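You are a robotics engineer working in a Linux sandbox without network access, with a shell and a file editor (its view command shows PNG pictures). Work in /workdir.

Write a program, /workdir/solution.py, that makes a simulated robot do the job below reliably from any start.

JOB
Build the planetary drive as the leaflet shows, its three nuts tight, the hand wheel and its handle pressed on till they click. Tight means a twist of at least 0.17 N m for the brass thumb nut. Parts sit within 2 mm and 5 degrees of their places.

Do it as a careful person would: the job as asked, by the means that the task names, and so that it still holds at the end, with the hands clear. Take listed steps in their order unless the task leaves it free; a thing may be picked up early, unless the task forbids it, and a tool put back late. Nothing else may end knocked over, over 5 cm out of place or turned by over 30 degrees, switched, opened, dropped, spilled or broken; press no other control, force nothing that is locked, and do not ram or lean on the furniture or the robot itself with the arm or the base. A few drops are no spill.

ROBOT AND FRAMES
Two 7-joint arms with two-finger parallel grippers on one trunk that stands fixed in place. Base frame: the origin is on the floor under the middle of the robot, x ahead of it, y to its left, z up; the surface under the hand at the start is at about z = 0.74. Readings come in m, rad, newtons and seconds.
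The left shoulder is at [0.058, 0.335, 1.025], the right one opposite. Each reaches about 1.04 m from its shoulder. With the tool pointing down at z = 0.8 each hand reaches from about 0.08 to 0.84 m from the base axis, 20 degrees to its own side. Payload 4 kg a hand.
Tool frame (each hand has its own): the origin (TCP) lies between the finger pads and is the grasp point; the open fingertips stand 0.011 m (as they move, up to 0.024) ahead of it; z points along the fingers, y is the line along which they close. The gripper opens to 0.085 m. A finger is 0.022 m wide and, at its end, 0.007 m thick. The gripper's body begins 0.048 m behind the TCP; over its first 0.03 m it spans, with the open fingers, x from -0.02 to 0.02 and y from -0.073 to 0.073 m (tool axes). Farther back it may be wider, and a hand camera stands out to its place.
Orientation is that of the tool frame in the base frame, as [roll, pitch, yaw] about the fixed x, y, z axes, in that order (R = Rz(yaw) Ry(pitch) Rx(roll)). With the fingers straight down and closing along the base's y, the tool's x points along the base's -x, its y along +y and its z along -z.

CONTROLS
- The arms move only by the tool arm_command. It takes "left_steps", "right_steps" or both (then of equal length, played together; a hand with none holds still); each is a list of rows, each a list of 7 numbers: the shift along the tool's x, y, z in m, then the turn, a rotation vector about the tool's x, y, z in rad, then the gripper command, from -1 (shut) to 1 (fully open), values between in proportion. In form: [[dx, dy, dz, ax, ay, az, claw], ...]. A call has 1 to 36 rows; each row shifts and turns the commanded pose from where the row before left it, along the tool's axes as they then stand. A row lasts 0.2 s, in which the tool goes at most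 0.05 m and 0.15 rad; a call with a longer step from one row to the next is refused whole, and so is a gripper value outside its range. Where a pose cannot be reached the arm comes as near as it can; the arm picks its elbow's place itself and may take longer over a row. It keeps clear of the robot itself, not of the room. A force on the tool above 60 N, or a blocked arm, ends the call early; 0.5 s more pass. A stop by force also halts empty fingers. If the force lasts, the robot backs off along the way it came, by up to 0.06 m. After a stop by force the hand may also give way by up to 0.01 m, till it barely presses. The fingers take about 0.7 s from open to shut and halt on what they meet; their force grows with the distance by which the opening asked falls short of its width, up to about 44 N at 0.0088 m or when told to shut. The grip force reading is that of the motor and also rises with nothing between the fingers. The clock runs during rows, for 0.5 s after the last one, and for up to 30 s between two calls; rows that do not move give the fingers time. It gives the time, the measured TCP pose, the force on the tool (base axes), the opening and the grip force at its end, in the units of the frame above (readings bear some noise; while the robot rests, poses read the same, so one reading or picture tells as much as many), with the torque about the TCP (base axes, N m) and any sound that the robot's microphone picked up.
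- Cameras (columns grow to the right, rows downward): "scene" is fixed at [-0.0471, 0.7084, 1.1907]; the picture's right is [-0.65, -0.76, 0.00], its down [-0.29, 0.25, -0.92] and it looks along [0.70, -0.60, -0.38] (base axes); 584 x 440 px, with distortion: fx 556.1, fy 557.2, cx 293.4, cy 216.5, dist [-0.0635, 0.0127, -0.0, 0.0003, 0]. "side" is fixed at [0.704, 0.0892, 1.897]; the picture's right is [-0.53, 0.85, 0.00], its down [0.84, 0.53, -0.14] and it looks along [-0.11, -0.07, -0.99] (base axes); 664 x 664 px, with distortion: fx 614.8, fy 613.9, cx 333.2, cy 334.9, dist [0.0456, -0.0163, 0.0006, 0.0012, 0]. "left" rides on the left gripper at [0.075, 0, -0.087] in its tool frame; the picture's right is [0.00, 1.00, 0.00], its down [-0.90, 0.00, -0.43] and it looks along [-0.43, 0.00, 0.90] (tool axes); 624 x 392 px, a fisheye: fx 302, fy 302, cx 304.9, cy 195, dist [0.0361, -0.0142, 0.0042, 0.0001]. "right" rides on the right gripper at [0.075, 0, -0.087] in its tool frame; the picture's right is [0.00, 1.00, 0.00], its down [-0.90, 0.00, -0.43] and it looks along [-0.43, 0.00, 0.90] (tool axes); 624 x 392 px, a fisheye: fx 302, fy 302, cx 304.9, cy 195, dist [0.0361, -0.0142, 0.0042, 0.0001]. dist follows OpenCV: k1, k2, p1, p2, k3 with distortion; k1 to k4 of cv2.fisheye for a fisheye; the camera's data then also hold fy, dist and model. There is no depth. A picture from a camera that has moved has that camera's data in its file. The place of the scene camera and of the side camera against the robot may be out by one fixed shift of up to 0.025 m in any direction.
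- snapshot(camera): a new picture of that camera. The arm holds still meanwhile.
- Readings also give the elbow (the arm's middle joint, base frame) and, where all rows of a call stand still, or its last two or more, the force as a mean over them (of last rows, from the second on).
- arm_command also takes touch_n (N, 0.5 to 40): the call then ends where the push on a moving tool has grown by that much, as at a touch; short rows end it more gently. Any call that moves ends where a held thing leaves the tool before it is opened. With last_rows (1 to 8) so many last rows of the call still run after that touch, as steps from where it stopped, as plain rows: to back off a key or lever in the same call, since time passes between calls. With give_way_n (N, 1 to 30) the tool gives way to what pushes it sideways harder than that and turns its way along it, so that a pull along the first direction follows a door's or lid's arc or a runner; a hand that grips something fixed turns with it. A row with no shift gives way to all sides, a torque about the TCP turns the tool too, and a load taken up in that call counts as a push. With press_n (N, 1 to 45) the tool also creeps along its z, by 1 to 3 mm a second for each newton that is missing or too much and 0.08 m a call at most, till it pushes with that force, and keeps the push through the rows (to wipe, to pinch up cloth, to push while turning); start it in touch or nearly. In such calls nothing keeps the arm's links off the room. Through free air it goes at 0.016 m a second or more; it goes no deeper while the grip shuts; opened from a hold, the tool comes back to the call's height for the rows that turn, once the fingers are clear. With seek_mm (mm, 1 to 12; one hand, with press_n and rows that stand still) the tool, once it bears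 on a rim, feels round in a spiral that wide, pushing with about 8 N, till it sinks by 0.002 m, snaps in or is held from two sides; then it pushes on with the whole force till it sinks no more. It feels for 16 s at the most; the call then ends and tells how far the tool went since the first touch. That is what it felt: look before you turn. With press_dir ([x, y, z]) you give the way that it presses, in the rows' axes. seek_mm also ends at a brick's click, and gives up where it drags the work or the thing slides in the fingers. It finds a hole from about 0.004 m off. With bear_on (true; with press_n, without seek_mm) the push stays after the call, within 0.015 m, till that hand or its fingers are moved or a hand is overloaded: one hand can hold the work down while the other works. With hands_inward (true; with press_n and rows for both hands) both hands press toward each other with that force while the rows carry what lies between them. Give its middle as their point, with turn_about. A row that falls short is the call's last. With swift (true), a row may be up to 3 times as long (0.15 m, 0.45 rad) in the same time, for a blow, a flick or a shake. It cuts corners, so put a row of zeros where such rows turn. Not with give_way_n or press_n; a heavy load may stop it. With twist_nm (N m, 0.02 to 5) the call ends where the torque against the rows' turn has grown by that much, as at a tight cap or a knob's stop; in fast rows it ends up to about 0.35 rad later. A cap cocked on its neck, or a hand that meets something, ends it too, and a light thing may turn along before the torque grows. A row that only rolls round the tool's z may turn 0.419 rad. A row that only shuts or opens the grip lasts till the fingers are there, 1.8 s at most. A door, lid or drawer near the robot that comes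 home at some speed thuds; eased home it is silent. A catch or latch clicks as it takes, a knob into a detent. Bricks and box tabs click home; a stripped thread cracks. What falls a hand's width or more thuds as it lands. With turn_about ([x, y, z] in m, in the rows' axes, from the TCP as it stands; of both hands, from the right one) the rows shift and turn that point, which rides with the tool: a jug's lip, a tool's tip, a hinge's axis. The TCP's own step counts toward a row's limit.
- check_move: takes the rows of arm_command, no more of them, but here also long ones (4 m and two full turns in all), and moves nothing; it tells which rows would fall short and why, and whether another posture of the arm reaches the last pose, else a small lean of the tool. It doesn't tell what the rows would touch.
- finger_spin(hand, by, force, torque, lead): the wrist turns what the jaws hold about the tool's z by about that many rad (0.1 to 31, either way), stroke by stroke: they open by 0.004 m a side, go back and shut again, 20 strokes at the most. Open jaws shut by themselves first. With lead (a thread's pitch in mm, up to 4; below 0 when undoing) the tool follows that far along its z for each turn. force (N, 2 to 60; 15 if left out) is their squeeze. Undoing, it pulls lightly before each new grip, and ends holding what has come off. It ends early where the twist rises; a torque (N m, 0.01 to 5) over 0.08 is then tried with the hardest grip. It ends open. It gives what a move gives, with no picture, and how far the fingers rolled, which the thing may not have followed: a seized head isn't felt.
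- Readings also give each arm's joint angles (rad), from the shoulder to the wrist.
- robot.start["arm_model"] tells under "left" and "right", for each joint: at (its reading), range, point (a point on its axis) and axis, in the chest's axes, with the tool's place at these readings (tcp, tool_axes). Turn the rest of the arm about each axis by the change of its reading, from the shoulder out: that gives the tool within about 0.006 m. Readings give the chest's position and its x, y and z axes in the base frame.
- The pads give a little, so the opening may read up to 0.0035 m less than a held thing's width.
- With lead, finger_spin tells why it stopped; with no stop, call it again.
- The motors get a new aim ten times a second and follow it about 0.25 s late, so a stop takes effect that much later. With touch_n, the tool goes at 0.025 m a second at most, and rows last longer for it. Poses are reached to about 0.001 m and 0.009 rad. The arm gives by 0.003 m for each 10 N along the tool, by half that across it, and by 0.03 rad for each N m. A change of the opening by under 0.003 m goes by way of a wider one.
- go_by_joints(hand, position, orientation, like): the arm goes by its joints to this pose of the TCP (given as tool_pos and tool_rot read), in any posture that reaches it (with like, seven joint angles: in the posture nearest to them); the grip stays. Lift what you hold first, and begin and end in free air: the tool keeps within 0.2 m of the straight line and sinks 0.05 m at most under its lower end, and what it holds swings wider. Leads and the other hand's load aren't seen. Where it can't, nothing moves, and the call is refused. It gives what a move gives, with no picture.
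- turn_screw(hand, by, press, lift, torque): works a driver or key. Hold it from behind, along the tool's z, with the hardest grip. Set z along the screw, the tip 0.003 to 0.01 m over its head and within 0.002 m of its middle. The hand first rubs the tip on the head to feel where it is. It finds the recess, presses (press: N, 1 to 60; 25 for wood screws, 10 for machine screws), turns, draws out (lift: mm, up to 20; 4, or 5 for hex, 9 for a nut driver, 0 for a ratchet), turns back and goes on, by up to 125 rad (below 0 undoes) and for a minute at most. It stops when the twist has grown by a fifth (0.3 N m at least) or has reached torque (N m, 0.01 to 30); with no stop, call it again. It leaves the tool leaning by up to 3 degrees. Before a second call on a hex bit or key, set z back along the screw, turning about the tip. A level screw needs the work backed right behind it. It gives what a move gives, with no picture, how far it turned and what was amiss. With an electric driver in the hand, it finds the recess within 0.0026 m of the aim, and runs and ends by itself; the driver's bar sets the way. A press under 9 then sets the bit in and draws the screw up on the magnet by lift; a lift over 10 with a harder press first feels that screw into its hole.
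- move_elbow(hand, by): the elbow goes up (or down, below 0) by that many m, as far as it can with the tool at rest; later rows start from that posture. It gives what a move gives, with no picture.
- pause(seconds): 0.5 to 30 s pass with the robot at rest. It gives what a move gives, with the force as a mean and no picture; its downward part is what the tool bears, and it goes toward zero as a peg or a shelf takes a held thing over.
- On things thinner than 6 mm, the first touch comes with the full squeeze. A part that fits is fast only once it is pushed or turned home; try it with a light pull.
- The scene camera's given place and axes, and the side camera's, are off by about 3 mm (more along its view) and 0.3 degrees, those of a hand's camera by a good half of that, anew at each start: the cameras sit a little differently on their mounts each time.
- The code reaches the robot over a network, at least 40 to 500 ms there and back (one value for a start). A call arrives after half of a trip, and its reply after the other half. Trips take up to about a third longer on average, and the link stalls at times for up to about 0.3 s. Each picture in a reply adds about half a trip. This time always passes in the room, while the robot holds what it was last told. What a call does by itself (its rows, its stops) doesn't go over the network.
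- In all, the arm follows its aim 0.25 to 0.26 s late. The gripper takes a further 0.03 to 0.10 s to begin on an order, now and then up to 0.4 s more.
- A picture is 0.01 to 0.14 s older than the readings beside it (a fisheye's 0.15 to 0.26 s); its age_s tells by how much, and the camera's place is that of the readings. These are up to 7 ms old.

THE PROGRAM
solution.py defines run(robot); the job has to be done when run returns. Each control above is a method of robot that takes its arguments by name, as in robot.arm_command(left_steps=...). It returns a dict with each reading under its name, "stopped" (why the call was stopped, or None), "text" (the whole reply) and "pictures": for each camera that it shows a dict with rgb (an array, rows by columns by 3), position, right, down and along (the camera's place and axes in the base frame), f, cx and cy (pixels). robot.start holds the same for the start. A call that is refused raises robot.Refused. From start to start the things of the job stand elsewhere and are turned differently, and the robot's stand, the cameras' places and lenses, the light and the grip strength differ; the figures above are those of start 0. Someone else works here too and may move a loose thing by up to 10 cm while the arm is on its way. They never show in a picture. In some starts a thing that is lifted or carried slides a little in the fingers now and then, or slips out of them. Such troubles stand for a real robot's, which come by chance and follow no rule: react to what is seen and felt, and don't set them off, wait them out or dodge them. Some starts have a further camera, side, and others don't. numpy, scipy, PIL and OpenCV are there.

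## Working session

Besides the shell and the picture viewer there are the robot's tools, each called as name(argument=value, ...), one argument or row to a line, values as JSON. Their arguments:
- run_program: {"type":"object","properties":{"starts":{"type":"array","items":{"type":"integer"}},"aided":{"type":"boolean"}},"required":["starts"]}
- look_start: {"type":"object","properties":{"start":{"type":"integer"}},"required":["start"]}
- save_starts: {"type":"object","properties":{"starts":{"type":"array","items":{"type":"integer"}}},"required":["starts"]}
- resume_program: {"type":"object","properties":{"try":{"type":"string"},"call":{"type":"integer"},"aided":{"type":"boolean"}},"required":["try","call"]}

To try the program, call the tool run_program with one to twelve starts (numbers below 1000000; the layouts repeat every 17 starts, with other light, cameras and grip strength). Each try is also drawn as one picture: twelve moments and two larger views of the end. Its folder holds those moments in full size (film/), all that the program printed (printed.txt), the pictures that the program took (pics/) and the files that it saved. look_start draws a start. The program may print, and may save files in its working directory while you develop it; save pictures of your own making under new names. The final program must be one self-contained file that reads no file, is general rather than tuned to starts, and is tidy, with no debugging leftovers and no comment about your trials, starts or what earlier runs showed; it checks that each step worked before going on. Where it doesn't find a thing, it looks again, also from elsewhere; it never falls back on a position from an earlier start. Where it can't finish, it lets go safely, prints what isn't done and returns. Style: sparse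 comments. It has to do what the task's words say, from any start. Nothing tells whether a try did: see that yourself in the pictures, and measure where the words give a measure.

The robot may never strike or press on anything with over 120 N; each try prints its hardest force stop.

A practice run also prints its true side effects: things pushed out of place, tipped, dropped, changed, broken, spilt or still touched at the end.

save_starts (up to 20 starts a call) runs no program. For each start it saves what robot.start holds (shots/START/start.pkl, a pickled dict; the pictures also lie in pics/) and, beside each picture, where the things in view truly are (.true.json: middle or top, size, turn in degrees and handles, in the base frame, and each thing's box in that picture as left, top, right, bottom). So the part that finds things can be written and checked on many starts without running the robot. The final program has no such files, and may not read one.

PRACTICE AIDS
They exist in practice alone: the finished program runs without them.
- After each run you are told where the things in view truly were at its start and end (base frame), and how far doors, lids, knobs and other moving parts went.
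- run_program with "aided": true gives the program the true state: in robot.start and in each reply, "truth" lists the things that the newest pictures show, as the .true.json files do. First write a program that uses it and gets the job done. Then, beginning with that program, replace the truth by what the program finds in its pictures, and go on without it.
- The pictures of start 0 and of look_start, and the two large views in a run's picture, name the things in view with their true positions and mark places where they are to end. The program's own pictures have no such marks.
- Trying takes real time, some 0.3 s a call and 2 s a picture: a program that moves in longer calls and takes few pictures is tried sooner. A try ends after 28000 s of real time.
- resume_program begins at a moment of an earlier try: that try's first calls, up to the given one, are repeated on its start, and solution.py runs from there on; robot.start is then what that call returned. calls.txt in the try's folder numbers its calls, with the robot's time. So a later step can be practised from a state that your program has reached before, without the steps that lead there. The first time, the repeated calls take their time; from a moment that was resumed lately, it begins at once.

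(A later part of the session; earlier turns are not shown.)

```bash
cd /workdir; cat src/i_hand.py src/h_bench.py
```

```text
# ---------------------------------------------------------------- taking, carrying and setting down

class Handler(Bench):
    def arm_costs(self):
        return [(arm, 0 if arm is self.active else 1.5) for arm in self.arms]

    def plan_direct(self, part, target):
        """(cost, (arm, grasp)) for taking the part to the target in one grip."""
        return best_grasp(self.arm_costs(), part, SLIGHT, self.obstacles(part),
                          lambda arm, H: target.best(arm, H, part.pose @ H)[0])

    def free_spots(self, part):
        points = self.obstacles(part)
        spots = np.mgrid[self.base.place[0] - 300:self.base.place[0] - 60:20, -240:330:20].reshape(2, -1).T
        room = cKDTree(points[::3, :2]).query(spots)[0] - part.shape.radius
        cost = np.linalg.norm(spots - self.base.place[:2] + [150, 0], axis=1) + 8 * np.maximum(55 - room, 0)
        spots = spots[np.argsort(cost)][room[np.argsort(cost)] > 20][:40:4]
        across = np.array([not part.standing, 0.0, 0.0])
        return [Target(part.width, alike('nut', upright(*spot, TABLE))[::2], 20, points, across=across) for spot in spots]

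    def plan_relay(self, part):
        """(cost, (arm, grasp)) for moving the part to a spot that is handier."""
        spots = self.free_spots(part)
        return best_grasp(self.arm_costs(), part, STEEP, self.obstacles(part),
                          lambda arm, H: self.best_spot(arm, H, part.pose @ H, spots)[0])

    @staticmethod
    def best_spot(arm, grasp, start, spots):
        for rank, spot in enumerate(spots):
            cost, goal = spot.best(arm, grasp, start)
            if goal is not None:
                return cost + 0.3 * rank, goal
        return np.inf, None

    def fetch(self, kind, target):
        """Takes a part of this kind in a grip that serves for the target. Gives the arm that holds it."""
        for _ in range(6):
            parts = [p for p in self.loose if p.kind == kind]
            if not parts:
                raise Trouble(f'no {kind} in sight')
            plans = [(*self.plan_direct(p, target), p) for p in parts]
            cost, choice, part = min(plans, key=lambda plan: plan[0])
            log('direct', [float(round(p[0], 1)) for p in plans])
            if cost > 9:
                plans = [(*self.plan_relay(p), p) for p in parts]
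                relay = min(plans, key=lambda plan: plan[0])
                log('relay', [float(round(p[0], 1)) for p in plans])
                if relay[0] + 6 < cost:
                    if self.pick(relay[2], *relay[1]):
                        self.set_down(relay[1][0])
                    continue
            if choice is None:
                if not self.stand_up(part):
                    break
            elif self.pick(part, *choice):
                return choice[0]
        raise Trouble(f'the {kind} stays out of reach')

    def pick(self, part, arm, grasp):
        """False where a close look shows the part turned so far that the grip has to be planned anew."""
        T, before = part.pose @ grasp, part.pose
        log('pick', part.kind, arm.side, np.round(part.place), 'yaw', round(arm.yaw_and_lean(T)[0], 2), 'lean', round(np.degrees(leaning(T) / 15)))
        self.travel(arm, self.clear_above(arm, shifted(T, max(30, part.shape.height - 5) * UP), 12), opening=85)
        if not self.sight(part, [arm.look()]):
            raise Trouble(f'the {part.kind} is not where it was')
        turn = yaw_of(inverse(before) @ part.pose)
        if PERIOD[part.kind] > TOOTH and abs(turn) > 0.1:
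            return False
        T = part.pose @ upright(0, 0, 0, -turn * (PERIOD[part.kind] == TOOTH)) @ grasp
        depth = TABLE + part.shape.height - hand_corners(T, part.width)[:, 2].min()
        self.seize(part, arm, T, UP * np.clip(depth + 4, 12, 22))
        return True

    def seize(self, part, arm, T, lead):
        """Comes down to T shifted by `lead`, goes on to T, grips the part and lifts it."""
        start, way = shifted(T, lead), lead / np.linalg.norm(lead)
        arm.move(arm.leaned(shifted(start, (arm.aim[2, 3] - start[2, 3]) * UP)), opening=part.width + SPARE, rest=1)
        arm.move(start)
        arm.settle(start, 1.2, 2)
        arm.move(shifted(arm.aim, way * (way @ (T - arm.tool)[:3, 3])), touch_n=5)
        if way @ (arm.tool - T)[:3, 3] > 2.5 and arm.reply['stopped']:
            raise Trouble(f'the fingers met something over the {part.kind}')
        arm.grip(0)
        log(f'  gripped {arm.opening:.1f} err {np.round(arm.tool[:3, 3] - T[:3, 3], 1)} F {arm.force} G {arm.squeeze}')
        if abs(arm.opening - part.width + 1) > (3 if part.standing else 5.5):
            raise Trouble(f'the {part.kind} is not between the fingers')
        hold = inverse(arm.tool) @ part.pose
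        pad = apply(inverse(arm.tool) @ T, [0, 0, fingertip(part.width)])
        square = rot(np.cross(hold[:3, 2], hold[:3, 2] * [1, 0, 1]))
        arm.held, arm.hold = part, frame(pad * [1, 0, 1], square) @ shifted(hold, -pad)
        self.lift(arm, 25)

    def stand_up(self, part):
        """Puts a part on a free spot, as upright as one grip allows. False where the fingers cannot get at it."""
        for grips in (righting(part), pinches(part)):
            untried = (g for g in grips if all(np.linalg.norm((g[1] - T) * [20, 20, 20, 1]) > 15 for T in self.misses))
            choice = best_rescue(self.arm_costs(), part, untried, self.obstacles(part))
            if choice:
                break
        else:
            return False
        if part in self.built:
            self.built.remove(part)
            self.loose.append(part)
        arm, T, part.width, lead = choice
        log('stand up', part.kind, arm.side, np.round(part.place), f'tilt {np.degrees(tilt_of(part.pose)):.0f} wound {arm.wound(T):.1f} lean {np.degrees(leaning(T) / 15):.0f} width', part.width)
        self.travel(arm, self.clear_above(arm, shifted(T, lead + 10 * UP), 8), part.width + SPARE)
        self.misses.append(T)
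        self.seize(part, arm, T, lead)
        self.misses.clear()
        self.set_down(arm)
        return True

    def free_hand(self):
        """Leaves the working hand empty and clear of the work."""
        arm = self.active
        if arm.has_lost():
            self.loose.remove(arm.held)
            arm.held = None
        elif not arm.held and arm.asked < arm.opening - 1:
            arm.grip(min(arm.opening + 8, 85))
        arm.untangle()
        if arm.tool[2, 3] < TABLE + 150:
            self.lift(arm, 35)
        if arm.held:
            self.set_down(arm)

    def lift(self, arm, by):
        if not arm.move(arm.leaned(shifted(arm.aim, by * UP)), speed=120):
            raise arm.was_stopped()
        arm.trim()

    def check_hold(self, arm):
        """Measures how the part lies in the fingers."""
        part, view = arm.held, arm.look()
        if arm.has_lost():
            raise Trouble(f'the {part.kind} has slipped out')
        if part.kind == 'wheel':
            arm.hold = inverse(arm.tool) @ face_pin([view], arm.tool @ arm.hold)[0]
        T = arm.tool @ arm.hold
        turns = np.arange(-5, 6) * min(0.05, 1.5 / part.shape.radius) * bool(PERIOD[part.kind])
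        axes = np.array([arm.tool[:3, 1], np.cross(arm.tool[:3, 1], T[:3, 2])])
        found = search(part.shape, [view], T, 4, np.unique(turns), axes=axes)[0]
        spin = 0.05 * bool(PERIOD[part.kind])
        fixed = fit_in_hand(part.shape, view, arm.hold, [1, 0.5, 0, 0, 0, spin])
        moved = fit_in_hand(part.shape, view, inverse(arm.tool) @ found, [1, 0.5, 0, 0, 0, spin])
        free = fit_in_hand(part.shape, view, max(fixed, moved, key=lambda f: f[1])[0], [1, 0.5, 1, 0.002, 0.03, spin])
        log('  hold', *(f'{name} {np.round(hold[:3, 3] - arm.hold[:3, 3], 1)} {np.round(np.degrees(rotvec(hold[:3, :3] @ arm.hold[:3, :3].T)), 1)} {score:.2f};' for name, (hold, score) in (('fixed', fixed), ('moved', moved), ('free', free))))
        fixed = moved if moved[1] > fixed[1] + 0.03 else fixed
        hold, score = free if part.kind in ('ring', 'bridge') or free[1] > fixed[1] + 0.08 else fixed
        if score > 0.3:
            arm.hold = hold

    def release(self, arm, pose):
        part = arm.held
        arm.grip(part.width + 6)
        part.pose, part.width, arm.held = pose, GRIPS[part.kind][1], None
        return part

    def set_down(self, arm):
        part, needed, standing = arm.held, upright_pitch(arm.hold), arm.held.standing
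        spots = self.free_spots(part)
        for limit in np.radians([58, 50, 42, 34, 20]):
            grasp = resting(part, arm.hold, np.clip(needed, -limit, limit))
            goal = self.best_spot(arm, grasp, arm.aim, spots)[1]
            if goal is not None and arm.can_follow(goal @ grasp):
                break
        else:
            raise Trouble(f'no room to set down the {part.kind}')
        T = goal @ grasp
        log('set down at', np.round(goal[:3, 3]), f'needed {np.degrees(needed):.0f} limit {np.degrees(limit):.0f} wound {arm.wound(T):.1f}')
        self.travel(arm, shifted(T, 12 * UP))
        arm.move(shifted(arm.aim, -UP * (arm.tool[2, 3] - T[2, 3] + 0.5)), touch_n=3)
        pose = arm.tool @ arm.hold
        log('  down', np.round(arm.tool[:3, 3] - T[:3, 3], 1), arm.reply['stopped'], arm.reply[arm.side + '_joint angles'])
        self.release(arm, upright(*pose[:2, 3], TABLE, yaw_of(pose)) if standing else shifted(pose, UP))
        self.lift(arm, apply(pose, part.shape.skin)[:, 2].max() - TABLE + 15)
        if not standing:
            self.look_round(self.circle(part.middle, 170), part.middle, 90)


# ---------------------------------------------------------------- the bench and what lies on it

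STOCK = {'ring': 2, 'bridge': 1, 'sun carrier': 1, 'planet': 6, 'sun': 1, 'handle': 1, 'nut': 3, 'wheel': 1,
         'pulley carrier': 1, 'bearing': 2}
FARTHEST = 1005.0


class Bench:
    """Both arms and what they have seen."""

    def __init__(self, robot):
        self.robot = robot
        self.arms = [Arm(robot, 'left'), Arm(robot, 'right')]
        self.active = None
        self.base = self.leaflet = self.border = None
        self.loose, self.built, self.mishaps, self.misses = [], [], [], []
        self.clutter = np.zeros((0, 3))

    def things(self, *without):
        return [p for p in (self.base, *self.built, *self.loose, self.leaflet) if p and p not in without]

    def obstacles(self, *without):
        return np.vstack([apply(p.pose, p.shape.hull) for p in self.things(*without)] + [self.clutter])

    def missing(self):
        known = [p.kind for p in self.loose + self.built]
        return [kind for kind, count in STOCK.items() for _ in range(count - known.count(kind))]

    def neighbours(self, part):
        return [(p.shape, p.pose) for p in self.things(part)
                if apart(p.place, part.place) < p.shape.radius + part.shape.radius + 60]

    def travel(self, arm, T, opening=None, rest=1):
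        if self.active is not arm:
            for other in self.arms:
                if other is not arm:
                    self.park(other)
            self.active = arm
        self.go(arm, T, opening, rest)

    def go(self, arm, T, opening=None, rest=1):
        T = arm.leaned(T)
        if opening is not None:
            arm.asked = opening
        for last in (False, False, True):
            arm.untangle()
            path, speed = route(arm, T, self.obstacles(arm.held)), 150 if arm.held else 240
            rows = arm.rows(path, speed)
            if path[0][2, 3] > arm.aim[2, 3] + 5:
                rows = arm.rows(path[:1], speed) + [arm.row()] + arm.rows(path[1:], speed, path[0])
            if path[-1][2, 3] > T[2, 3] + 0.01:
                rows += [arm.row()] + arm.rows([T], speed, path[-1])
            if not arm.send(rows + [arm.row()] * rest):
                raise arm.was_stopped()
            arm.trim()
            if np.linalg.norm(arm.tool[:3, 3] - T[:3, 3]) < 6 and (last or arm.held or not arm.tangled):
                return
        raise Trouble(f'the {arm.side} hand fell short')

    def park(self, arm):
        place = np.array([430, 560 * arm.sign, 1000])
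        if np.linalg.norm(arm.aim[:3, 3] - place) > 20:
            self.go(arm, arm.facing(place, np.clip(arm.wound(arm.aim), 0.5, 4.0)), rest=0)

    def clear_above(self, arm, T, gap):
        """The lowest pose over T that leaves the open hand this gap."""
        points = self.obstacles()
        for up in range(0, 300, 10):
            above = arm.leaned(shifted(T, up * UP))
            if clearance(above, 85, points) > gap and hand_corners(above, 85)[:, 2].min() > TABLE + gap:
                return above
        raise Trouble('no room for the hand')

    def look_from(self, arm, place, wound=0.1, pitch=0.0):
        self.travel(arm, self.clear_above(arm, arm.facing(place, wound, pitch), 25), opening=85)
        return arm.look()

    def circle(self, place, height, arm=None):
        """Pictures of a place from four sides."""
        arm = arm or min(self.arms, key=lambda a: max(apart(place, a.shoulder), 660) - 40 * (a is self.active))
        over = np.array([*place[:2], TABLE + height])
        over -= polar(np.clip(apart(over, arm.shoulder) - 690, 0, 0.4 * height), arm.bearing(over))
        wounds = (0.1, 1.6, 3.1, 4.6)
        return [self.look_from(arm, over, wound) for wound in (wounds if arm.wound(arm.aim) < 2.5 else wounds[::-1])]

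    def sweep(self, arm, shift=0.0):
        """Pictures of the table on this arm's side."""
        x, y = self.base.place[:2]
        y += 250 * arm.sign + shift
        return [self.look_from(arm, [x + ahead, y, TABLE + up - abs(shift)], pitch=pitch)
                for ahead, up, pitch in ((-250, 220, 0.0), (-90, 225, 0.1), (50, 240, 0.4), (180, 240, 0.35))]

    def survey(self):
        views = [[arm.look()] for arm in self.arms]
        for place in ([450, 130, 1020], [480, 0, 960], [520, 200, 980], [500, -150, 980]):
            views[0].append(self.look_from(self.arms[0], np.array(place, float), pitch=0.2))
            found = Chart(sum(views, []), (350, -400), (900, 450)).find('base', 1, least=0.22)
            if found:
                break
        else:
            raise Trouble('the base was not found')
        self.base = Part('base', upright(*found[0][:3, 3], wrap(yaw_of(found[0]), THIRD)))
        for arm, group in zip(self.arms, views):
            group += self.sweep(arm) + self.circle(self.base.place, 150, arm)
        self.base.pose, mounts, score = calibrate([g[-8:] for g in views], self.base.pose)
        log('base', np.round(self.base.place, 2), yaw_of(self.base.pose), score)
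        if score < 0.3:
            raise Trouble('the base does not look as it should')
        for arm, group, mount in zip(self.arms, views, mounts):
            arm.mount = mount
            log(np.round(mount[:3, 3] - MOUNT[:3, 3], 2), np.round(1000 * rotvec(mount[:3, :3] @ MOUNT[:3, :3].T), 1))
            for view in group:
                view.mount = mount
        views = sum(views, [])
        pose, score = find_leaflet(views, self.base.pose)
        self.leaflet = Part('leaflet', pose) if score > 0.25 else None
        self.take_stock(views)
        if self.missing():
            self.comb(70)

    def chart(self, views, centre=None, radius=None):
        """The table, or what lies within `radius` of `centre`, with the places of all known things closed."""
        low, high = self.base.place[:2] + [-385, -620], self.base.place[:2] + [400, 550]
        if centre is not None:
            low, high = centre[:2] - radius, centre[:2] + radius
        chart = Chart(views, low, high)
        chart.close(self.obstacles(), 7)
        chart.open &= chart.points[..., 0] < FARTHEST
        return chart

    def take_stock(self, views):
        chart = self.chart(views)
        self.border = chart.border()
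        for kind, count in STOCK.items():
            self.loose += [Part(kind, T) for T in chart.find(kind, count, self.border)]
        if self.border is not None:
            foreign = chart.open & (chart.points[..., 1] < self.border - 25) & (chart.blend('clutter') > 0.5)
            self.clutter = chart.points[foreign][::2] + 35 * UP

    def sight(self, part, views, any_turn=False):
        """Brings a standing part's pose up to date. False where it is not there."""
        views = clearest(views, part.place + polar(part.shape.radius, np.arange(6)))
        pose, score = locate(part.kind, views, part.pose, 9, self.neighbours(part), any_turn or PERIOD[part.kind] == TOOTH)
        match = colour_match(part.kind, views, pose)
        log(f'  seen {part.kind} {np.round(pose[:3, 3] - part.place, 1)} score {score:.2f} colour {match:.2f}')
        if score * match > 0.3:
            part.pose = pose
        return score * match > 0.3

    def trace(self, kind, views, centre, radius):
        """Looks for a missing part that may lie any way up, and takes a closer look at what it finds."""
        known = [(p.kind, p.pose) for p in self.things()]
        pose, score = find_stray(kind, views, known, centre, radius)
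        if score > 0.1:
            part = Part(kind, pose)
            close = self.circle(part.middle, part.middle[2] - TABLE + 65 + part.shape.radius)
            pose, score = find_stray(kind, close, known, part.middle, part.shape.radius + 35)
            if score < 0.3:
                pose, score = part.pose, fit_freely(kind, views + close, part.pose, self.neighbours(part))[1]
            views = views + close
        log(f'  traced {kind} score {score:.2f}', pose is not None and f'at {np.round(pose[:3, 3], 1)} tilt {np.degrees(tilt_of(pose)):.0f}')
        if score < 0.3:
            return False
        part = Part(kind, pose)
        if tilt_of(pose) < 0.12 and abs(pose[2, 3] - TABLE) < 3:
            part.pose = upright(*pose[:2, 3], TABLE, yaw_of(pose))
            self.sight(part, views, any_turn=True)
        self.loose.append(part)
        return True

    def look_round(self, views, centre, radius=140):
        """Checks the loose parts round `centre` and looks there for those that are missing."""
        for part in [p for p in self.loose if apart(p.place, centre) < radius + p.shape.radius]:
            if not (part.standing and self.sight(part, views)):
                self.loose.remove(part)
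        for kind in self.missing():
            if not self.trace(kind, views, centre, radius):
                chart = self.chart(views, centre, radius + 40)
                self.loose += [Part(kind, T) for T in chart.find(kind, 1, self.border, 0.45)]

    def comb(self, shift):
        """Looks all over the table for the missing parts."""
        arms = sorted(self.arms, key=lambda arm: arm is not self.active)
        chart = self.chart([view for arm in arms for view in self.sweep(arm, shift)])
        for kind in self.missing():
            places = [T[:3, 3] for T in chart.find(kind, 1, self.border)] + list(chart.peaks(kind))
            for place in [p for p in places if self.border is None or p[1] > self.border - 120][:3]:
                if kind in self.missing():
                    self.look_round(self.circle(place, 170), place, 70)
```

```bash
cd /workdir; cat src/f_arm.py src/g_plan.py
```

```text
# ---------------------------------------------------------------- arms

REACH, UPPER_ARM, FOREARM, WRIST = 729.0, 420.8, 314.4, 309.5
POSTURE = [0.0, 0.4, -0.6, 1.45, 0.2, 1.4, 2.5]
MOUNT = frame([75.2, 0.0, -87.4], rot([0.0, -0.4446, 0.0]) @ rot_z(np.pi / 2))
# Rear box, camera, its stick, body, wrist camera and wrist, in the tool frame.
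BODY = np.array([[[-65, -16, -125], [-20, 16, -81]], [[62, -16, -120], [99, 16, -82]], [[30, -6, -130], [70, 6, -102]],
                 [[-41, -41, -150], [41, 41, -98]], [[25, -48, -180], [80, 48, -138]], [[-48, -48, -360], [48, 48, -140]]])


class Trouble(Exception):
    """A step did not work out; it may be tried again."""


def tool_frame(position, yaw=0.0, pitch=0.0):
    """Fingers down, turned by yaw; a positive pitch swings them away from the camera's side."""
    return frame(position, rot_z(yaw) @ rot([0.0, -pitch, 0.0]) @ DOWN)


def hand_boxes(opening):
    return np.vstack([finger_boxes(opening), BODY])


def hand_corners(T, opening):
    boxes = hand_boxes(opening)
    return apply(T, np.vstack([np.c_[boxes[:, i, 0], boxes[:, j, 1], boxes[:, 1, 2]] for i in (0, 1) for j in (0, 1)]))


def clearance(T, opening, points):
    """The gap between the hand at T and the nearest of the points, 30 at most."""
    p = apply(inverse(T), points)
    p = p[(np.abs(p[:, :2]) < 130).all(1) & (p[:, 2] < 55)]
    gap = 30.0
    for low, high in hand_boxes(opening):
        near = p[p[:, 2] < high[2] + gap]
        if len(near):
            gap = min(gap, np.sqrt((np.maximum(np.maximum(low - near, near - high), 0) ** 2).sum(1).min()))
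    return gap


class Arm:
    def __init__(self, robot, side):
        self.robot, self.side = robot, side
        self.sign = 1 if side == 'left' else -1
        self.shoulder = 1000 * np.add(robot.start['chest position'], robot.start['arm_model'][side]['point'][1])
        self.mount = MOUNT
        self.read(robot.start)
        self.aim, self.asked = self.tool, min(self.opening, 85.0)
        self.held, self.hold = None, None

    def read(self, reply):
        self.reply = reply
        self.tool = frame(1000 * np.array(reply[self.side + '_tool_pos']),
                          Rotation.from_euler('xyz', reply[self.side + '_tool_rot']).as_matrix())
        self.opening = 1000 * reply[self.side + '_grip_width']
        self.squeeze = reply[self.side + '_grip_force']
        return reply

    def bearing(self, position):
        return np.arctan2(position[1] - self.shoulder[1], position[0] - self.shoulder[0])

    def yaw_and_lean(self, T):
        """The yaw is unwrapped to the range that the wrist can turn through."""
        axis = np.array([T[1, 2], -T[0, 2], 0.0])
        lean = axis * np.arccos(np.clip(-T[2, 2], -1, 1)) / (np.linalg.norm(axis) + 1e-12)
        middle = self.bearing(T[:3, 3]) + 2.65 * self.sign
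        return middle + wrap(yaw_of(rot(-lean) @ T[:3, :3] @ DOWN) - middle), lean

    def wound(self, T):
        """How far the wrist is turned from the end of its range that points the tool straight ahead."""
        return self.sign * (self.yaw_and_lean(T)[0] - self.bearing(T[:3, 3]))

    def facing(self, place, wound, pitch=0.0):
        return tool_frame(place, self.bearing(place) + self.sign * wound, pitch)

    def stretch(self, T):
        return np.linalg.norm(T[:3, 3] - WRIST * T[:3, 2] - self.shoulder)

    def reaches(self, T):
        """Whether T is in reach with the elbow up and the wrist neither straight nor at a stop."""
        span = T[:3, 3] - WRIST * T[:3, 2] - self.shoulder
        length = np.linalg.norm(span)
        if length > REACH or self.sign * T[1, 3] < -260:
            return False
        side = np.array([-span[1], span[0], 0.0]) / np.hypot(*span[:2])
        dip = np.arccos(np.clip((length ** 2 + FOREARM ** 2 - UPPER_ARM ** 2) / (2 * length * FOREARM), -1, 1))
        sideways = side @ T[:3, 2]
        bend = np.arctan2(np.cross(side, span) @ T[:3, 2], span @ T[:3, 2]) - dip
        return 0.05 < bend < 1.95 and abs(self.wound(T) - 2.65) < 2.6 - 0.6 * abs(sideways)

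    def can_follow(self, *path):
        poses = [self.aim] + [T for A, B in zip((self.aim, *path), path) for T in self.between(A, B, 120, 0.5)]
        rows = [self.row(inverse(A) @ B) for A, B in zip(poses, poses[1:])]
        return 'fall short' not in self.robot.check_move(**{self.side + '_steps': rows})['text']

    def leaned(self, T):
        """T, leaning toward the shoulder as far as it takes to be in reach."""
        if self.stretch(T) <= REACH + 1:
            return T
        axis = np.cross(T[:3, 2], T[:3, 3] - self.shoulder)
        step = rot(0.004 * axis / np.linalg.norm(axis))
        for _ in range(250):
            if self.stretch(T) <= REACH + 1:
                break
            T = frame(T[:3, 3], step @ T[:3, :3])
        return T

    def between(self, A, B, stride, twist):
        """Poses from A (left out) to B, at most `stride` mm and `twist` rad apart."""
        (yaw_a, lean_a), (yaw_b, lean_b) = self.yaw_and_lean(A), self.yaw_and_lean(B)
        shift, turn = B[:3, 3] - A[:3, 3], abs(yaw_b - yaw_a) + np.linalg.norm(lean_b - lean_a)
        count = int(np.ceil(max(np.linalg.norm(shift) / stride, turn / twist, 0.5)))
        return [frame(A[:3, 3] + s * shift, rot(lean_a + s * (lean_b - lean_a)) @ rot_z(yaw_a + s * (yaw_b - yaw_a)) @ DOWN)
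                for s in np.arange(1, count + 1) / count]

    def row(self, step=np.eye(4)):
        return [*map(float, step[:3, 3] / 1000), *map(float, rotvec(step[:3, :3])), self.asked / 42.5 - 1]

    def rows(self, path, speed, start=None):
        rows, at = [], self.aim if start is None else start
        poses = [T for A, B in zip((at, *path), path) for T in self.between(A, B, 0.05 * speed, 0.0365)]
        for T, following in zip(poses, poses[1:] + [None]):
            step = None if following is None else inverse(at) @ following
            if step is None or np.linalg.norm(step[:3, 3]) > 0.205 * speed or np.linalg.norm(rotvec(step[:3, :3])) > 0.148:
                rows.append(self.row(inverse(at) @ T))
                at = T
        return rows

    def send(self, rows, **options):
        """Plays the rows and keeps track of the commanded pose. False where the call was stopped."""
        for first in range(0, len(rows), 36):
            batch = rows[first:first + 36]
            self.read(self.robot.arm_command(**{self.side + '_steps': batch}, **options))
            for r in batch:
                self.aim = self.aim @ frame(1000 * np.array(r[:3]), rot(r[3:6]))
            stopped = self.reply['stopped'] or 'out of reach' in self.reply['text']
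            if stopped or 'press_n' in options:
                self.aim = self.tool
            if stopped:
                return False
        return True

    def move(self, *path, speed=240.0, opening=None, rest=0, **options):
        if opening is not None:
            self.asked = opening
        return self.send(self.rows(path, speed) + [self.row()] * rest, **options)

    def turn(self, grasp, angle, lead=0.0, **options):
        """Turns clockwise about the axis of a part that is in this grasp, sinking by `lead` for each turn."""
        rolls = np.allclose(grasp[:2, 2:], 0)
        count = int(np.ceil(abs(angle) / (0.41 if rolls else 0.145)))
        step = upright(0, 0, -lead * angle / (2 * np.pi * count), -angle / count)
        return self.send([self.row(inverse(grasp) @ step @ grasp)] * count, **options)

    def trim(self):
        """Touches leave the commanded pose off the aim that is kept here; in free air the reading shows by how much."""
        if np.linalg.norm((self.tool - self.aim)[:3, 3]) > 3:
            self.send([self.row()] * 3)
        off = self.tool[:3, 3] - self.aim[:3, 3]
        self.aim = shifted(self.aim, off - np.clip(off / 2, -0.6, 0.6))

    @property
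    def tangled(self):
        """The planning takes shoulder and wrist to be bent the usual way, but the arm may drift out of that."""
        angles = self.reply[self.side + '_joint angles']
        return abs(angles[0]) > 1.8 or angles[1] < -0.25 or abs(angles[4]) > 2.2

    def untangle(self):
        if not self.tangled:
            return
        self.move(self.leaned(shifted(self.aim, max(1000 - self.aim[2, 3], 0) * UP)))
        for x, y in ((0.45, 0.28), (0.42, 0.2), (0.36, 0.34)):
            with suppress(self.robot.Refused):
                self.read(self.robot.go_by_joints(hand=self.side, position=[x, y * self.sign, 1.08],
                                                  orientation=[np.pi, 0.0, np.pi], like=POSTURE))
                self.aim = self.tool
                return

    def stopped_by(self, words):
        return words in (self.reply['stopped'] or '')

    def was_stopped(self):
        return Trouble(f'the {self.side} hand was stopped: {self.reply["stopped"] or "out of reach"}')

    def has_lost(self):
        return self.held is not None and (self.opening < self.held.width - 5 or self.stopped_by('left the tool'))

    def heard(self, *sounds):
        return any(line.startswith('heard') and s in line for line in self.reply['text'].splitlines() for s in sounds)

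    def grip(self, opening):
        self.asked = opening
        self.send([self.row()])

    def settle(self, T, tolerance, tries=5, points=((0, 0, 24),), height=2.5):
        """Corrects the aim till the points (tool frame) are at their places at T."""
        for _ in range(tries):
            miss = np.linalg.norm((apply(T, points) - apply(self.tool, points)) * [1, 1, tolerance / height], axis=1).max()
            if not tolerance <= miss <= 8:
                return
            self.move(T @ inverse(self.tool) @ self.aim)

    def view(self, reply):
        return View(reply['pictures'][self.side], self.tool, self.mount, self.opening)

    def look(self):
        return self.view(self.robot.snapshot(camera=self.side))


# ---------------------------------------------------------------- planning

ROUND = tuple(np.arange(24) * np.pi / 12)
# Where the fingertips go on each part: (point, yaws of the tool there) pairs, and the width that they meet.
GRIPS = {
    'bearing': ([((0, 0, 3.5), ROUND)], 26),
    'pulley carrier': ([((0, 0, 22), ROUND)], 10),
    'ring': ([(polar(STUD_CIRCLE, a) + 12 * UP, (a - np.pi / 2, a + np.pi / 2)) for a in SPOKES], 18),
    'planet': ([((0, 0, 11.3), ROUND)], 16),
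    'sun carrier': ([((0, 0, 28), ROUND)], 10),
    'sun': ([((0, 0, 27), ROUND)], 10),
    'bridge': ([(polar(29, a) + 8 * UP, (a, a + np.pi)) for a in SPOKES], 10),
    'nut': ([((0, 0, 7.5), ROUND)], 24),
    'wheel': ([((0, 0, 3), ROUND)], 54),
    'handle': ([((0, 0, 12), ROUND)], 19),
}
# Where a fallen part can be taken across: (point, axis that the fingers close square to, width).
WAISTS = {
    'bearing': [(3.9 * UP, UP, 26)],
    'pulley carrier': [(7 * UP, UP, 39), (27 * UP, UP, 10)],
    'ring': [(polar(STUD_CIRCLE, a) + 17 * UP, UP, 18) for a in SPOKES],
    'planet': [(5.2 * UP, UP, 33), (14.5 * UP, UP, 16)],
    'sun carrier': [(5.2 * UP, UP, 33), (33 * UP, UP, 10)],
    'sun': [(5.2 * UP, UP, 33), (19 * UP, UP, 20), (33 * UP, UP, 10)],
    'bridge': [(polar(33, a) + 5 * UP, polar(1, a), 14) for a in SPOKES],
    'nut': [(10 * UP, UP, 24)],
    'wheel': [(6 * UP, UP, 54)],
    'handle': [(16 * UP, UP, 19)],
}
SPARE = 9.0
SLIGHT = np.radians([0, 3, 6, 9, 12])
STEEP = np.radians([0, 6, 12, 18, 24, 30, 36, 42, 48])


class Part:
    def __init__(self, kind, pose):
        self.kind, self.pose, self.shape = kind, pose, SHAPES[kind]
        self.width = GRIPS[kind][1] if kind in GRIPS else None

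    @property
    def place(self):
        return self.pose[:3, 3]

    @property
    def middle(self):
        return apply(self.pose, self.shape.middle)

    @property
    def standing(self):
        return tilt_of(self.pose) < 0.01 and abs(self.place[2] - TABLE) < 0.1


def grasp_at(point, yaw, pitch, width):
    """The tool's frame with its fingertips at a point. A leaning pad keeps its lower corner at that level."""
    corner = np.sign(pitch) * min(11, 2 / (abs(np.sin(pitch)) + 1e-6))
    T = tool_frame(point + UP * corner * np.sin(pitch), yaw, pitch)
    return T @ frame([corner - 11 * np.sign(pitch), 0, -fingertip(width)])


def grasps(kind, leans):
    places, width = GRIPS[kind]
    return [grasp_at(point, yaw, pitch, width) for point, yaws in places for yaw in yaws for pitch in {*leans, *-leans}]


def waist_grips(part):
    """(cost, tool pose, width) for each way of taking a fallen part with the fingers closing level."""
    for point, axis, width in WAISTS[part.kind]:
        point, axis = apply(part.pose, point), part.pose[:3, :3] @ axis
        for yaw in ROUND if abs(axis[2]) > 0.98 else np.arctan2(axis[1], axis[0]) + np.array([0, np.pi]):
            for pitch in np.radians(np.arange(-60, 49, 6)):
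                for across, deep in ((0, 6), (0, 3.5), (4, 3.5), (7, 3), (8, 2)):
                    T = tool_frame(point, yaw, pitch) @ frame([-across * np.sign(pitch), 0, deep - fingertip(width)])
                    if hand_corners(T, width)[:, 2].min() > TABLE + 1:
                        yield 0.1 * across - 0.1 * deep + 3 * pitch ** 2, T, width


def pinches(part):
    """(cost, tool pose, width) for pinching a fallen part anywhere that two sides of it face the pads."""
    skin = apply(part.pose, part.shape.skin)
    for yaw, pitch in product(ROUND, np.radians(np.arange(-60, 49, 9))):
        T = tool_frame(part.middle, yaw, pitch)
        x, y, z = apply(inverse(T), skin).T
        for across, deep in product(np.linspace(x.min(), x.max(), 7), np.linspace(z.min() + 4.5, 6, 6)):
            within, between, beyond = ((np.abs(x - across) < 11 + more) & (z < deep + more) for more in (-2, 0, 2))
            if within.sum() < 20 or not 6 < np.ptp(y[between]) < 65:
                continue
            low, high = y[within].min(), y[within].max()
            left, right = (np.c_[x, z][within & (np.abs(y - side) < 0.6)] for side in (low, high))
            skew = cKDTree(left).query(right)[0].min() / (high - low + 0.1)
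            taper, contact = (np.ptp(y[beyond]) - high + low) / 4, min(len(left), len(right))
            width = np.ptp(y[between])
            pose = T @ frame([across, y[between].min() + width / 2, deep - fingertip(width)])
            if skew + taper / 2 < 0.9 and hand_corners(pose, width)[:, 2].min() > TABLE + 1:
                yield 30 * skew + 15 * taper + 15 / contact ** 0.5 + 0.3 * (abs(across) - deep), pose, width


def upright_pitch(hold):
    """The tool's pitch at which a part held so is upright."""
    return np.arctan2(-hold[0, 2], -hold[2, 2])


def resting(part, hold, pitch):
    """The tool's frame when, at this pitch, it has lowered the part onto the origin as far as the fingers let it."""
    T = tool_frame([0, 0, 0], 0, pitch)
    low = min(apply(T @ hold, part.shape.skin)[:, 2].min(), hand_corners(T, part.width)[:, 2].min() - 1)
    return shifted(T, -np.r_[apply(T @ hold, part.shape.middle)[:2], low])


def alike(kind, T):
    """The poses in which a part sits the same as at T."""
    period = PERIOD[kind] or np.pi / 12
    return [T @ upright(0, 0, 0, turn) for turn in np.arange(0, 2 * np.pi - 0.01, period)]


def crowding(T, opening, points):
    """Cost of the hand's nearness to the points and the table."""
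    corners = hand_corners(T, opening)
    if corners[apply(inverse(T), corners)[:, 2] < -5, 2].min() < TABLE + 10:
        return np.inf
    gap = clearance(T, opening, points)
    if gap < 1:
        return np.inf
    if gap < 15:
        gap = clearance(T, opening, points - 5 * UP)
    return 0.25 * max(7 - gap, 0) ** 2 + 0.03 * max(15 - gap, 0)


def turning(arm, A, B):
    return 0.4 * abs(arm.yaw_and_lean(A)[0] - arm.yaw_and_lean(B)[0])


def leaning(T):
    return 15 * np.arccos(np.clip(-T[2, 2], -1, 1))


def cheapest(options, extra):
    """The (cost, option) with the least cost once extra(option), which is dear to work out, is added."""
    best = np.inf, None
    for cost, option in sorted(options, key=lambda o: o[0]):
        if cost >= best[0]:
            break
        cost += extra(option, best[0] - cost)
        if cost < best[0]:
            best = cost, option
    return best


class Target:
    """Equally good poses for a part, each to be reached from `rise` above and with room to turn it by `turn`.

    A part tips more easily about the fingers' closing line than across it, so that line had best run along `across`."""

    def __init__(self, width, goals, rise, points, turn=0.0, across=np.zeros(3)):
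        self.across = across
        self.opening, self.goals, self.rise, self.known = width + 6, goals, rise, {}
        self.turned = upright(0, 0, 0, -turn)
        self.points = points[np.linalg.norm(points[:, :2] - goals[0][:2, 3], axis=1) < 300]

    def crowding(self, T):
        key = tuple(np.rint(T[:3] * [50, 50, 50, 1]).ravel())
            self.known[key] = crowding(T, self.opening, self.points)

    def best(self, arm, grasp, start):
        """(cost, goal) for a hand that comes from `start` and has the part in this grasp."""
        options = [(turning(arm, start, goal @ grasp) + 3 * (self.across @ goal[:3, :3] @ grasp[:3, 0]) ** 2, goal)
                   for goal in self.goals
                   if arm.stretch(shifted(goal @ grasp, self.rise * UP)) <= REACH + 2
                   and arm.reaches(goal @ grasp) and arm.reaches(goal @ self.turned @ grasp)]
        return cheapest(options, lambda goal, _: self.crowding(goal @ grasp))


def best_grasp(arms, part, leans, points, onward):
    """The (cost, (arm, grasp)) for taking a part; onward(arm, grasp) is the cost of what follows."""
    own = part.shape.hull[::2]
    points = points[np.linalg.norm(points[:, :2] - part.place[:2], axis=1) < 330]
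    options = [(leaning(H) + turning(arm, arm.aim, part.pose @ H) + penalty, (arm, H))
               for H in grasps(part.kind, leans) for arm, penalty in arms if arm.reaches(part.pose @ H)]

    def extra(option, budget):
        arm, H = option
        cost = onward(arm, H)
        if cost >= budget or clearance(H, part.width + SPARE, own) < 0.3:
            return np.inf
        return cost + crowding(part.pose @ H, part.width + SPARE, points)

    return cheapest(options, extra)


def righting(part):
    """The waist grips, each dearer the further from upright it leaves the part."""
    for cost, T, width in waist_grips(part):
        hold = inverse(T) @ part.pose
        needed = upright_pitch(hold)
        pitch = np.clip(needed, -1.0, 0.73)
        yield cost + 3 * pitch ** 2 + 20 * abs(needed - pitch) + 30 * hold[1, 2] ** 2, T, width


def best_rescue(arms, part, grips, points):
    """The best (arm, tool pose, width, shift to come from) of these grips on a fallen part, or None."""
    points = points[np.linalg.norm(points[:, :2] - part.place[:2], axis=1) < 400]
    close = np.vstack([points[np.linalg.norm(points - part.middle, axis=1) < part.shape.radius + 45],
                       apply(part.pose, part.shape.skin)])
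    options = [(cost + penalty + dearer, (arm, T, width, 26 * way))
               for cost, T, width in grips if clearance(T, width + SPARE, close) > 0.7
               for arm, penalty in arms if arm.reaches(T) for way, dearer in ((UP, 0), (-T[:3, 2], 0.5))]
    everything = np.vstack([points, close])

    def extra(option, budget):
        arm, T, width, lead = option
        cost = turning(arm, arm.aim, T) + crowding(T, width + SPARE, points) + 3 * (arm.stretch(shifted(T, 80 * UP)) > REACH)
        way = (0 * lead, lead / 4, lead / 2, lead, lead + 15 * UP)
        if cost >= budget or any(clearance(shifted(T, by), width + SPARE, everything) < 0.7 for by in way):
            return np.inf
        return cost if arm.can_follow(arm.leaned(shifted(T, lead + 80 * UP)), T) else np.inf

    return cheapest(options, extra)[1]


class Relief:
    """Heights of the points' surroundings, widened by a margin."""
    CELL, CORNER = 4.0, np.array([-200.0, -1000.0])

    def __init__(self, points, margin):
        self.heights = np.full((400, 500), TABLE, np.float32)
        np.maximum.at(self.heights, self.cells(points), points[:, 2])
        size = 2 * int(margin / self.CELL) + 1
        self.heights = cv2.dilate(self.heights, cv2.getStructuringElement(cv2.MORPH_ELLIPSE, (size, size)))

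    def cells(self, points):
        return tuple(np.clip(np.rint((points[:, :2] - self.CORNER) / self.CELL).astype(int), 0, [399, 499]).T)

    def depth(self, points):
        """How far the points would have to rise to be above it."""
        return (self.heights[self.cells(points)] - points[:, 2]).max()


def hand_points(opening):
    points = []
    for low, high in hand_boxes(opening):
        lines = [np.linspace(a, b, int((b - a) / 12) + 2) for a, b in zip(low, high)]
        grid = np.stack(np.meshgrid(*lines), -1).reshape(-1, 3)
        points.append(grid[((grid == low) | (grid == high)).any(1)])
    return np.vstack(points)


def route(arm, goal, points):
    """Poses from the arm's aim to over `goal` that keep the hand and its load clear. A load is carried low."""
    relief = Relief(points, 20)
    body = np.vstack([hand_points(w) for w in {round(arm.opening), round(arm.opening if arm.held else arm.asked)}])
    if arm.held:
        body = np.vstack([body, apply(arm.hold, arm.held.shape.skin[::len(arm.held.shape.skin) // 400 + 1])])

    def lifted(T, z):
        return arm.leaned(frame([*T[:2, 3], z], T[:3, :3]))

    def profile(corners):
        poses = corners[:1] + [T for A, B in zip(corners, corners[1:]) for T in arm.between(A, B, 10, 0.045)]
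        z = np.array([T[2, 3] for T in poses])
        if arm.held:
            z[1:-1] = z.min()
        slope = 12 * np.abs(np.subtract.outer(*[np.arange(len(z))] * 2))
        for _ in range(3):
            z = z + [max(relief.depth(apply(lifted(T, h), body)) + 15, 0) for T, h in zip(poses, z)]
            z = (grey_closing(z, 11, mode='nearest') - slope).max(1)
        cost = len(z) + 0.5 * np.sum(z > TABLE + 190) + np.abs(np.diff(z)).sum() / 15
        return cost, [lifted(T, h) for T, h in zip(poses, z)]

    ways = [[arm.aim, goal]]
    x = min(arm.aim[0, 3], goal[0, 3], 740)
    if max(arm.aim[0, 3], goal[0, 3]) > 780:
        ways.append([arm.aim] + [shifted(T, [x - T[0, 3], 0, 0]) for T in ways[0] if T[0, 3] > x] + [goal])
    return min(map(profile, ways), key=lambda way: way[0])[1]
```

```bash
cd /workdir; grep -v "  stray \|  disc \|stops so far: 1'\]" runs/043_start64/log.txt | tail -60 | cut -c1-200; sed -n '715,730p' runs/043_start64/calls.txt | cut -c1-300
```

```text
[672 1500s]    (look 194 left) [-0.2  1.1  0.5  0.5 -0.4  1.6 -1.3]
[674 1503s]    (look 195 left) [-0.2  1.1  0.3  0.4 -0.3  1.6  0.1]
[676 1507s]    (look 196 left) [-0.2  1.1  0.1  0.4 -0.1  1.6  1.6]
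[678 1511s]    (look 197 left) [-0.3  1.1 -0.1  0.4  0.   1.6  3. ]
[678 1511s]   traced bearing score 0.00 False
[678 1511s] bearing 0.11(868,560) 0.08(861,584)
[678 1511s] STATE 13 call 678
[678 1511s] ===== 13 bearing
[678 1511s] TROUBLE no bearing in sight
[680 1535s]    (look 198 left) [-0.3  1.1 -0.1  0.4  0.   1.6  3. ]
[682 1538s]    (look 199 left) [-0.2  1.1  0.1  0.4 -0.1  1.6  1.6]
[684 1542s]    (look 200 left) [-0.2  1.1  0.3  0.5 -0.2  1.6  0.1]
[686 1545s]    (look 201 left) [-0.2  1.1  0.4  0.5 -0.4  1.6 -1.3]
[686 1545s]   traced bearing score 0.00 False
[686 1545s] bearing 0.09(860,552) 0.14(897,548) 0.00(906,607) 0.17(920,529) 0.05(848,606)
[689 1580s]    (look 202 left) [-0.5  0.3 -0.7  2.2  0.3  0.8  2.7]
[692 1582s]    (look 203 left) [-0.4  0.6 -0.6  1.8  0.5  0.9  2.6]
[694 1584s]    (look 204 left) [-0.3  0.6 -0.5  1.6  0.6  0.6  2.5]
[697 1588s]    (look 205 left) [-0.2  1.  -0.5  0.9  0.6  1.   2.8]
[702 1597s]    (look 206 right) [-0.5  0.8 -1.5  2.1  0.9  1.2  2.1]
[704 1599s]    (look 207 right) [-0.4  0.9 -1.3  1.7  1.   1.2  2.2]
[706 1601s]    (look 208 right) [-0.4  1.  -1.2  1.5  1.3  1.1  2.2]
[708 1603s]    (look 209 right) [-0.1  1.2 -1.2  0.9  1.2  1.3  2.6]
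[708 1603s] bearing 0.14(981,542) 0.12(569,66) 0.06(693,502) 0.11(875,523) 0.28(985,-144) 0.16(996,-169) 0.28(989,69)
[711 1612s]    (look 210 left) [-0.3  1.3 -0.5  0.2  0.5  1.1  3. ]
[714 1617s]    (look 211 left) [-0.2  1.3 -0.4  0.1  0.4  1.1  1.5]
[719 1624s]    (look 212 left) [-0.3  1.3 -0.3  0.2  0.3  1.1  0. ]
[721 1628s]    (look 213 left) [-0.2  1.3 -0.2  0.2  0.2  1.1 -1.5]
[724 1660s]    ! arm_command ['stops so far: 2, the hardest at 72 N', 'stopped in row 4 (left hand): the force on the tool passed its limit at 72 N (the readings are from after the stop); the commande
[724 1660s] TROUBLE the left hand was stopped: stopped in row 4 (left hand): the force on the tool passed its limit at 72 N (the readings are from after the stop); the commanded pose is now the measur
[725 1661s]    ! arm_command ['stops so far: 2, the hardest at 72 N']
[726 1662s]    ! arm_command ['stops so far: 2, the hardest at 72 N']
[727 1664s]    ! arm_command ['left hand out of reach, approached as far as the arm can: row 4 (row 4: joint 4 at its end (1 is at the shoulder); short by 0.01 m and 0.07 rad)', 'stops so far: 2, the 
[727 1664s] TROUBLE the left hand was stopped: out of reach
[727 1664s] Traceback (most recent call last):
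  File "solution.py", line 2111, in run
    job.build()
    ~~~~~~~~~^^
  File "solution.py", line 2083, in build
    self.put_right((70, 0, -70)[len(troubles) % 3])
    ~~~~~~~~~~~~~~^^^^^^^^^^^^^^^^^^^^^^^^^^^^^^^^^
  File "solution.py", line 2053, in put_right
    self.look_over(self.mishaps.pop())
    ~~~~~~~~~~~~~~^^^^^^^^^^^^^^^^^^^^
  File "solution.py", line 2023, in look_over
    views = self.circle(centre, 170)
  File "solution.py", line 1411, in circle
    return [self.look_from(arm, over, wound) for wound in (wounds if arm.wound(arm.aim) < 2.5 else wounds[::-1])]
            ~~~~~~~~~~~~~~^^^^^^^^^^^^^^^^^^
  File "solution.py", line 1402, in look_from
    self.travel(arm, self.clear_above(arm, arm.facing(place, wound, pitch), 25), opening=85)
    ~~~~~~~~~~~^^^^^^^^^^^^^^^^^^^^^^^^^^^^^^^^^^^^^^^^^^^^^^^^^^^^^^^^^^^^^^^^^^^^^^^^^^^^^
  File "solution.py", line 1366, in travel
    self.go(arm, T, opening, rest)
    ~~~~~~~^^^^^^^^^^^^^^^^^^^^^^^
  File "solution.py", line 1381, in go
    raise arm.was_stopped()
<run_path>.Trouble: the left hand was stopped: out of reach

[728 1669s]    ! arm_command ['stops so far: 2, the hardest at 72 N']
715 1620.0 s arm_command
716 1621.2 s arm_command
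717 1622.7 s arm_command
718 1623.9 s arm_command
719 1624.0 s snapshot
720 1628.0 s arm_command
721 1628.1 s snapshot
722 1657.3 s arm_command
723 1658.5 s arm_command
724 1659.9 s arm_command
725 1660.9 s arm_command
726 1662.1 s arm_command
727 1664.1 s arm_command
728 1668.6 s arm_command
```

```bash
cd /workdir; grep -n "^\[72[2-8]" runs/043_start64/log.txt | cut -c1-500 | head -12; cat dev/z_dev.py; cat dev/dv.py | head -60; ls runs/043_start64/film
```

```text
1125:[722 1657s]    ! arm_command ['stops so far: 1']
1126:[723 1658s]    ! arm_command ['stops so far: 1']
1127:[724 1660s]    ! arm_command ['stops so far: 2, the hardest at 72 N', 'stopped in row 4 (left hand): the force on the tool passed its limit at 72 N (the readings are from after the stop); the commanded pose is now the measured one']
1128:[724 1660s] TROUBLE the left hand was stopped: stopped in row 4 (left hand): the force on the tool passed its limit at 72 N (the readings are from after the stop); the commanded pose is now the measured one
1129:[725 1661s]    ! arm_command ['stops so far: 2, the hardest at 72 N']
1130:[726 1662s]    ! arm_command ['stops so far: 2, the hardest at 72 N']
1131:[727 1664s]    ! arm_command ['left hand out of reach, approached as far as the arm can: row 4 (row 4: joint 4 at its end (1 is at the shoulder); short by 0.01 m and 0.07 rad)', 'stops so far: 2, the hardest at 72 N']
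1132:[727 1664s] TROUBLE the left hand was stopped: out of reach
1133:[727 1664s] Traceback (most recent call last):
1158:[728 1669s]    ! arm_command ['stops so far: 2, the hardest at 72 N']


import pickle as _pk, base64 as _b64, time as _time, traceback as _tb
np.set_printoptions(suppress=True, linewidth=200)
_LOG=open('log.txt','w')
_C=[0,0.0]
def log(*a): print(f'[{_C[0]} {_C[1]:.0f}s]',*a,file=_LOG,flush=True)
_N=[0]
_view=Arm.view
def _view2(self,reply):
    v=_view(self,reply); _N[0]+=1; v.n=_N[0]
    _pk.dump(dict(png=cv2.imencode('.png',v.rgb)[1],f=v.focal[0],fy=v.focal[1],cx=v.centre[0],cy=v.centre[1],dist=v.dist,tool=v.tool,mount=v.mount,opening=v.opening,side=self.side,
        held=self.held and self.held.kind,hold=self.hold,parts=[(p.kind,p.pose) for p in _J[0].built+_J[0].loose+[_J[0].base] if p] if _J else []),open(f'w_{_N[0]:03d}.pkl','wb'))
    log(f'   (look {_N[0]} {self.side})',np.round(self.reply.get(self.side+'_joint angles',[0]),1))
    return v
Arm.view=_view2
_J=[]
class Spy:
    def __init__(s,r): s.r=r; s.start=r.start; s.Refused=r.Refused
    def __getattr__(s,k):
        f=getattr(s.r,k)
        def g(**kw):
            o=f(**kw); _C[0]+=1; _C[1]=o.get('time',_C[1])
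            extra=[l for l in o['text'].split('\n') if not l.startswith(('time:','left_','right_','chest ')) and 'joints allow' not in l and k!='snapshot']
            if extra: log('   !',k,[e.replace('the force on the tool changed by as much as was asked; the commanded pose now lies on the row\'s line, as far along as the tool got','touch') for e in extra])
            return o
        return g
def dump(job,name):
    st=dict(call=_C[0],base=job.base.pose,leaflet=job.leaflet and job.leaflet.pose,border=job.border,clutter=job.clutter.astype(np.float32),loose=[(p.kind,p.pose) for p in job.loose],built=[(p.kind,p.pose) for p in job.built],
        active=job.arms.index(job.active),arms=[(a.mount,a.aim,a.asked,job.loose.index(a.held) if a.held else None,a.hold) for a in job.arms],shoulders=[a.shoulder for a in job.arms])
    _pk.dump(st,open(f'state_{name}.pkl','wb')); log('STATE',name,'call',_C[0])
def restore(robot,blob):
    st=_pk.loads(_b64.b64decode(blob))
    job=Job(robot); _C[0]=st['call']
    job.base=Part('base',st['base']); job.leaflet=None if st['leaflet'] is None else Part('leaflet',st['leaflet']); job.border=st['border']; job.clutter=st['clutter']
    job.loose=[Part(*p) for p in st['loose']]; job.built=[Part(*p) for p in st['built']]; job.active=job.arms[st['active']]
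    for a,(m,aim,asked,held,hold) in zip(job.arms,st['arms']):
        a.mount,a.aim,a.asked,a.hold=m,aim,asked,hold; a.held=None if held is None else job.loose[held]
        if np.linalg.norm(a.aim[:3,3]-a.tool[:3,3])>6 or np.abs(a.aim-a.tool)[:3,:3].max()>0.03: log('DIVERGED',a.side,np.round(a.aim-a.tool,2)[:3].ravel()); a.aim=a.tool
    return job
_send=Arm.send
def _send2(self,rows,**o):
    want=self.aim
    for r in rows: want=want@frame(1000*np.array(r[:3]),rot(r[3:6]))
    ok=_send(self,rows,**o)
    if VERBOSE: log('      .',self.side[0],len(rows),o or '',np.round(self.tool[:3,3]-want[:3,3],1),np.round(1000*rotvec(self.tool[:3,:3]@want[:3,:3].T)),'F',self.force,'w',round(self.opening,1))
    return ok
Arm.send=_send2
VERBOSE=False
def where(arm, goal):
    E = arm.tool @ arm.hold
    return f'{np.round(E[:3, 3] - goal[:3, 3], 2)} rot {np.round(np.degrees(rotvec(E[:3, :3] @ goal[:3, :3].T)), 1)} F {arm.force} w {arm.opening:.1f}'

Arm.force=property(lambda s:np.array(s.reply[s.side+'_force']))
import sys,glob,pickle; sys.path.insert(0,'/workdir/dev')
for f in sorted(glob.glob('/workdir/src/[a-e]_*.py')): exec(open(f).read())
from PIL import Image
from geo import grid
def _mount():
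    a=np.array([-np.sin(0.4446),0,np.cos(0.4446)]); r=np.array([0,1.,0])
    return frame([75.2,0,-87.4],np.array([r,np.cross(a,r),a]).T)
MOUNT0=_mount()
def camT(c): return frame(np.array(c['position'])*1000,Rotation.from_matrix(np.array([c['right'],c['down'],c['along']]).T).as_matrix())
def pk(D,t): return pickle.load(open(glob.glob(f'/workdir/runs/{D}*/v_{t}.pkl')[0],'rb'))
def oldview(D,t,mount=None,src='cam'):
    c=pk(D,t)
    tool=camT(c)@inverse(MOUNT0) if src=='cam' else frame(c['p']*1000,c['R'])
    return View(c,tool,MOUNT0 if mount is None else mount,c.get('w',0.085)*1000)
def overlay(shape,T,v,size=420,others=(),margin=1.15):
    p,d=visible_edges(shape,T,v,others)
    uv=v.project(apply(T,p)) if len(p) else v.project(T[None,:3,3])
    lo,hi=uv.min(0),uv.max(0); c=(lo+hi)/2; h=max((hi-lo).max()/2*margin+3,20); s=size/(2*h)
    M=np.array([[s,0,size/2-s*c[0]],[0,s,size/2-s*c[1]]])
    im=cv2.warpAffine(v.rgb,M,(size,size),flags=cv2.INTER_CUBIC)
    im=((im/255.)**0.8*255).astype(np.uint8)
    for q in uv*s+M[:,2]: cv2.circle(im,(int(q[0]*16),int(q[1]*16)),14,(255,0,255),-1,cv2.LINE_AA,4)
    return im
def rundir(D): return sorted(glob.glob(f'/workdir/runs/{D}*'))[0]
def wv(D,n):
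    c=pickle.load(open(f'{rundir(D)}/w_{n:03d}.pkl','rb')); c['rgb']=cv2.imdecode(c['png'],1)
    v=View(c,c['tool'],c['mount'],c['opening']); v.side=c['side']; return v
def wraw(D,n): return pickle.load(open(f'{rundir(D)}/w_{n:03d}.pkl','rb'))
def show(D,n,kind=None,size=460,T=None,margin=1.25):
    v=wv(D,n); c=wraw(D,n)
    if kind is None and c['held']: kind,T=c['held'],v.tool@c['hold']
    elif T is None:
        ps=[p for k,p in c['parts'] if k==kind]; T=min(ps,key=lambda p:apart(p[:3,3],v.tool[:3,3]))
    im=overlay(SHAPES[kind],T,v,size,margin=margin); cv2.putText(im,f'{n} {kind}',(4,16),0,0.55,(255,255,0),1); return im
def state(D,k): return pickle.load(open(rundir(D)+f'/state_{k:02d}.pkl','rb'))
def scene(v,parts,cen,half=100,size=900,dots=True,only=None):
    uv0=v.project(np.array(cen,float)[None])[0]; s=size/(2*half)
    M=np.array([[s,0,size/2-s*uv0[0]],[0,s,size/2-s*uv0[1]]])
    im=cv2.warpAffine(v.rgb,M,(size,size),flags=cv2.INTER_CUBIC); im=((im/255.)**0.8*255).astype(np.uint8)
    for j,(k,P) in enumerate(parts if dots else []):
        if only and k not in only: continue
        p,d=visible_edges(SHAPES[k],P,v,[(SHAPES[a],b) for i,(a,b) in enumerate(parts) if i!=j])
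        if len(p):
            for q in v.project(apply(P,p))*s+M[:,2]: cv2.circle(im,(int(q[0]*16),int(q[1]*16)),18,(255,0,255),-1,cv2.LINE_AA,4)
    return im
00_0s.png
01_52s.png
02_98s.png
03_160s.png
04_230s.png
05_371s.png
06_517s.png
07_761s.png
08_917s.png
09_1147s.png
10_1370s.png
11_1669s.png
```

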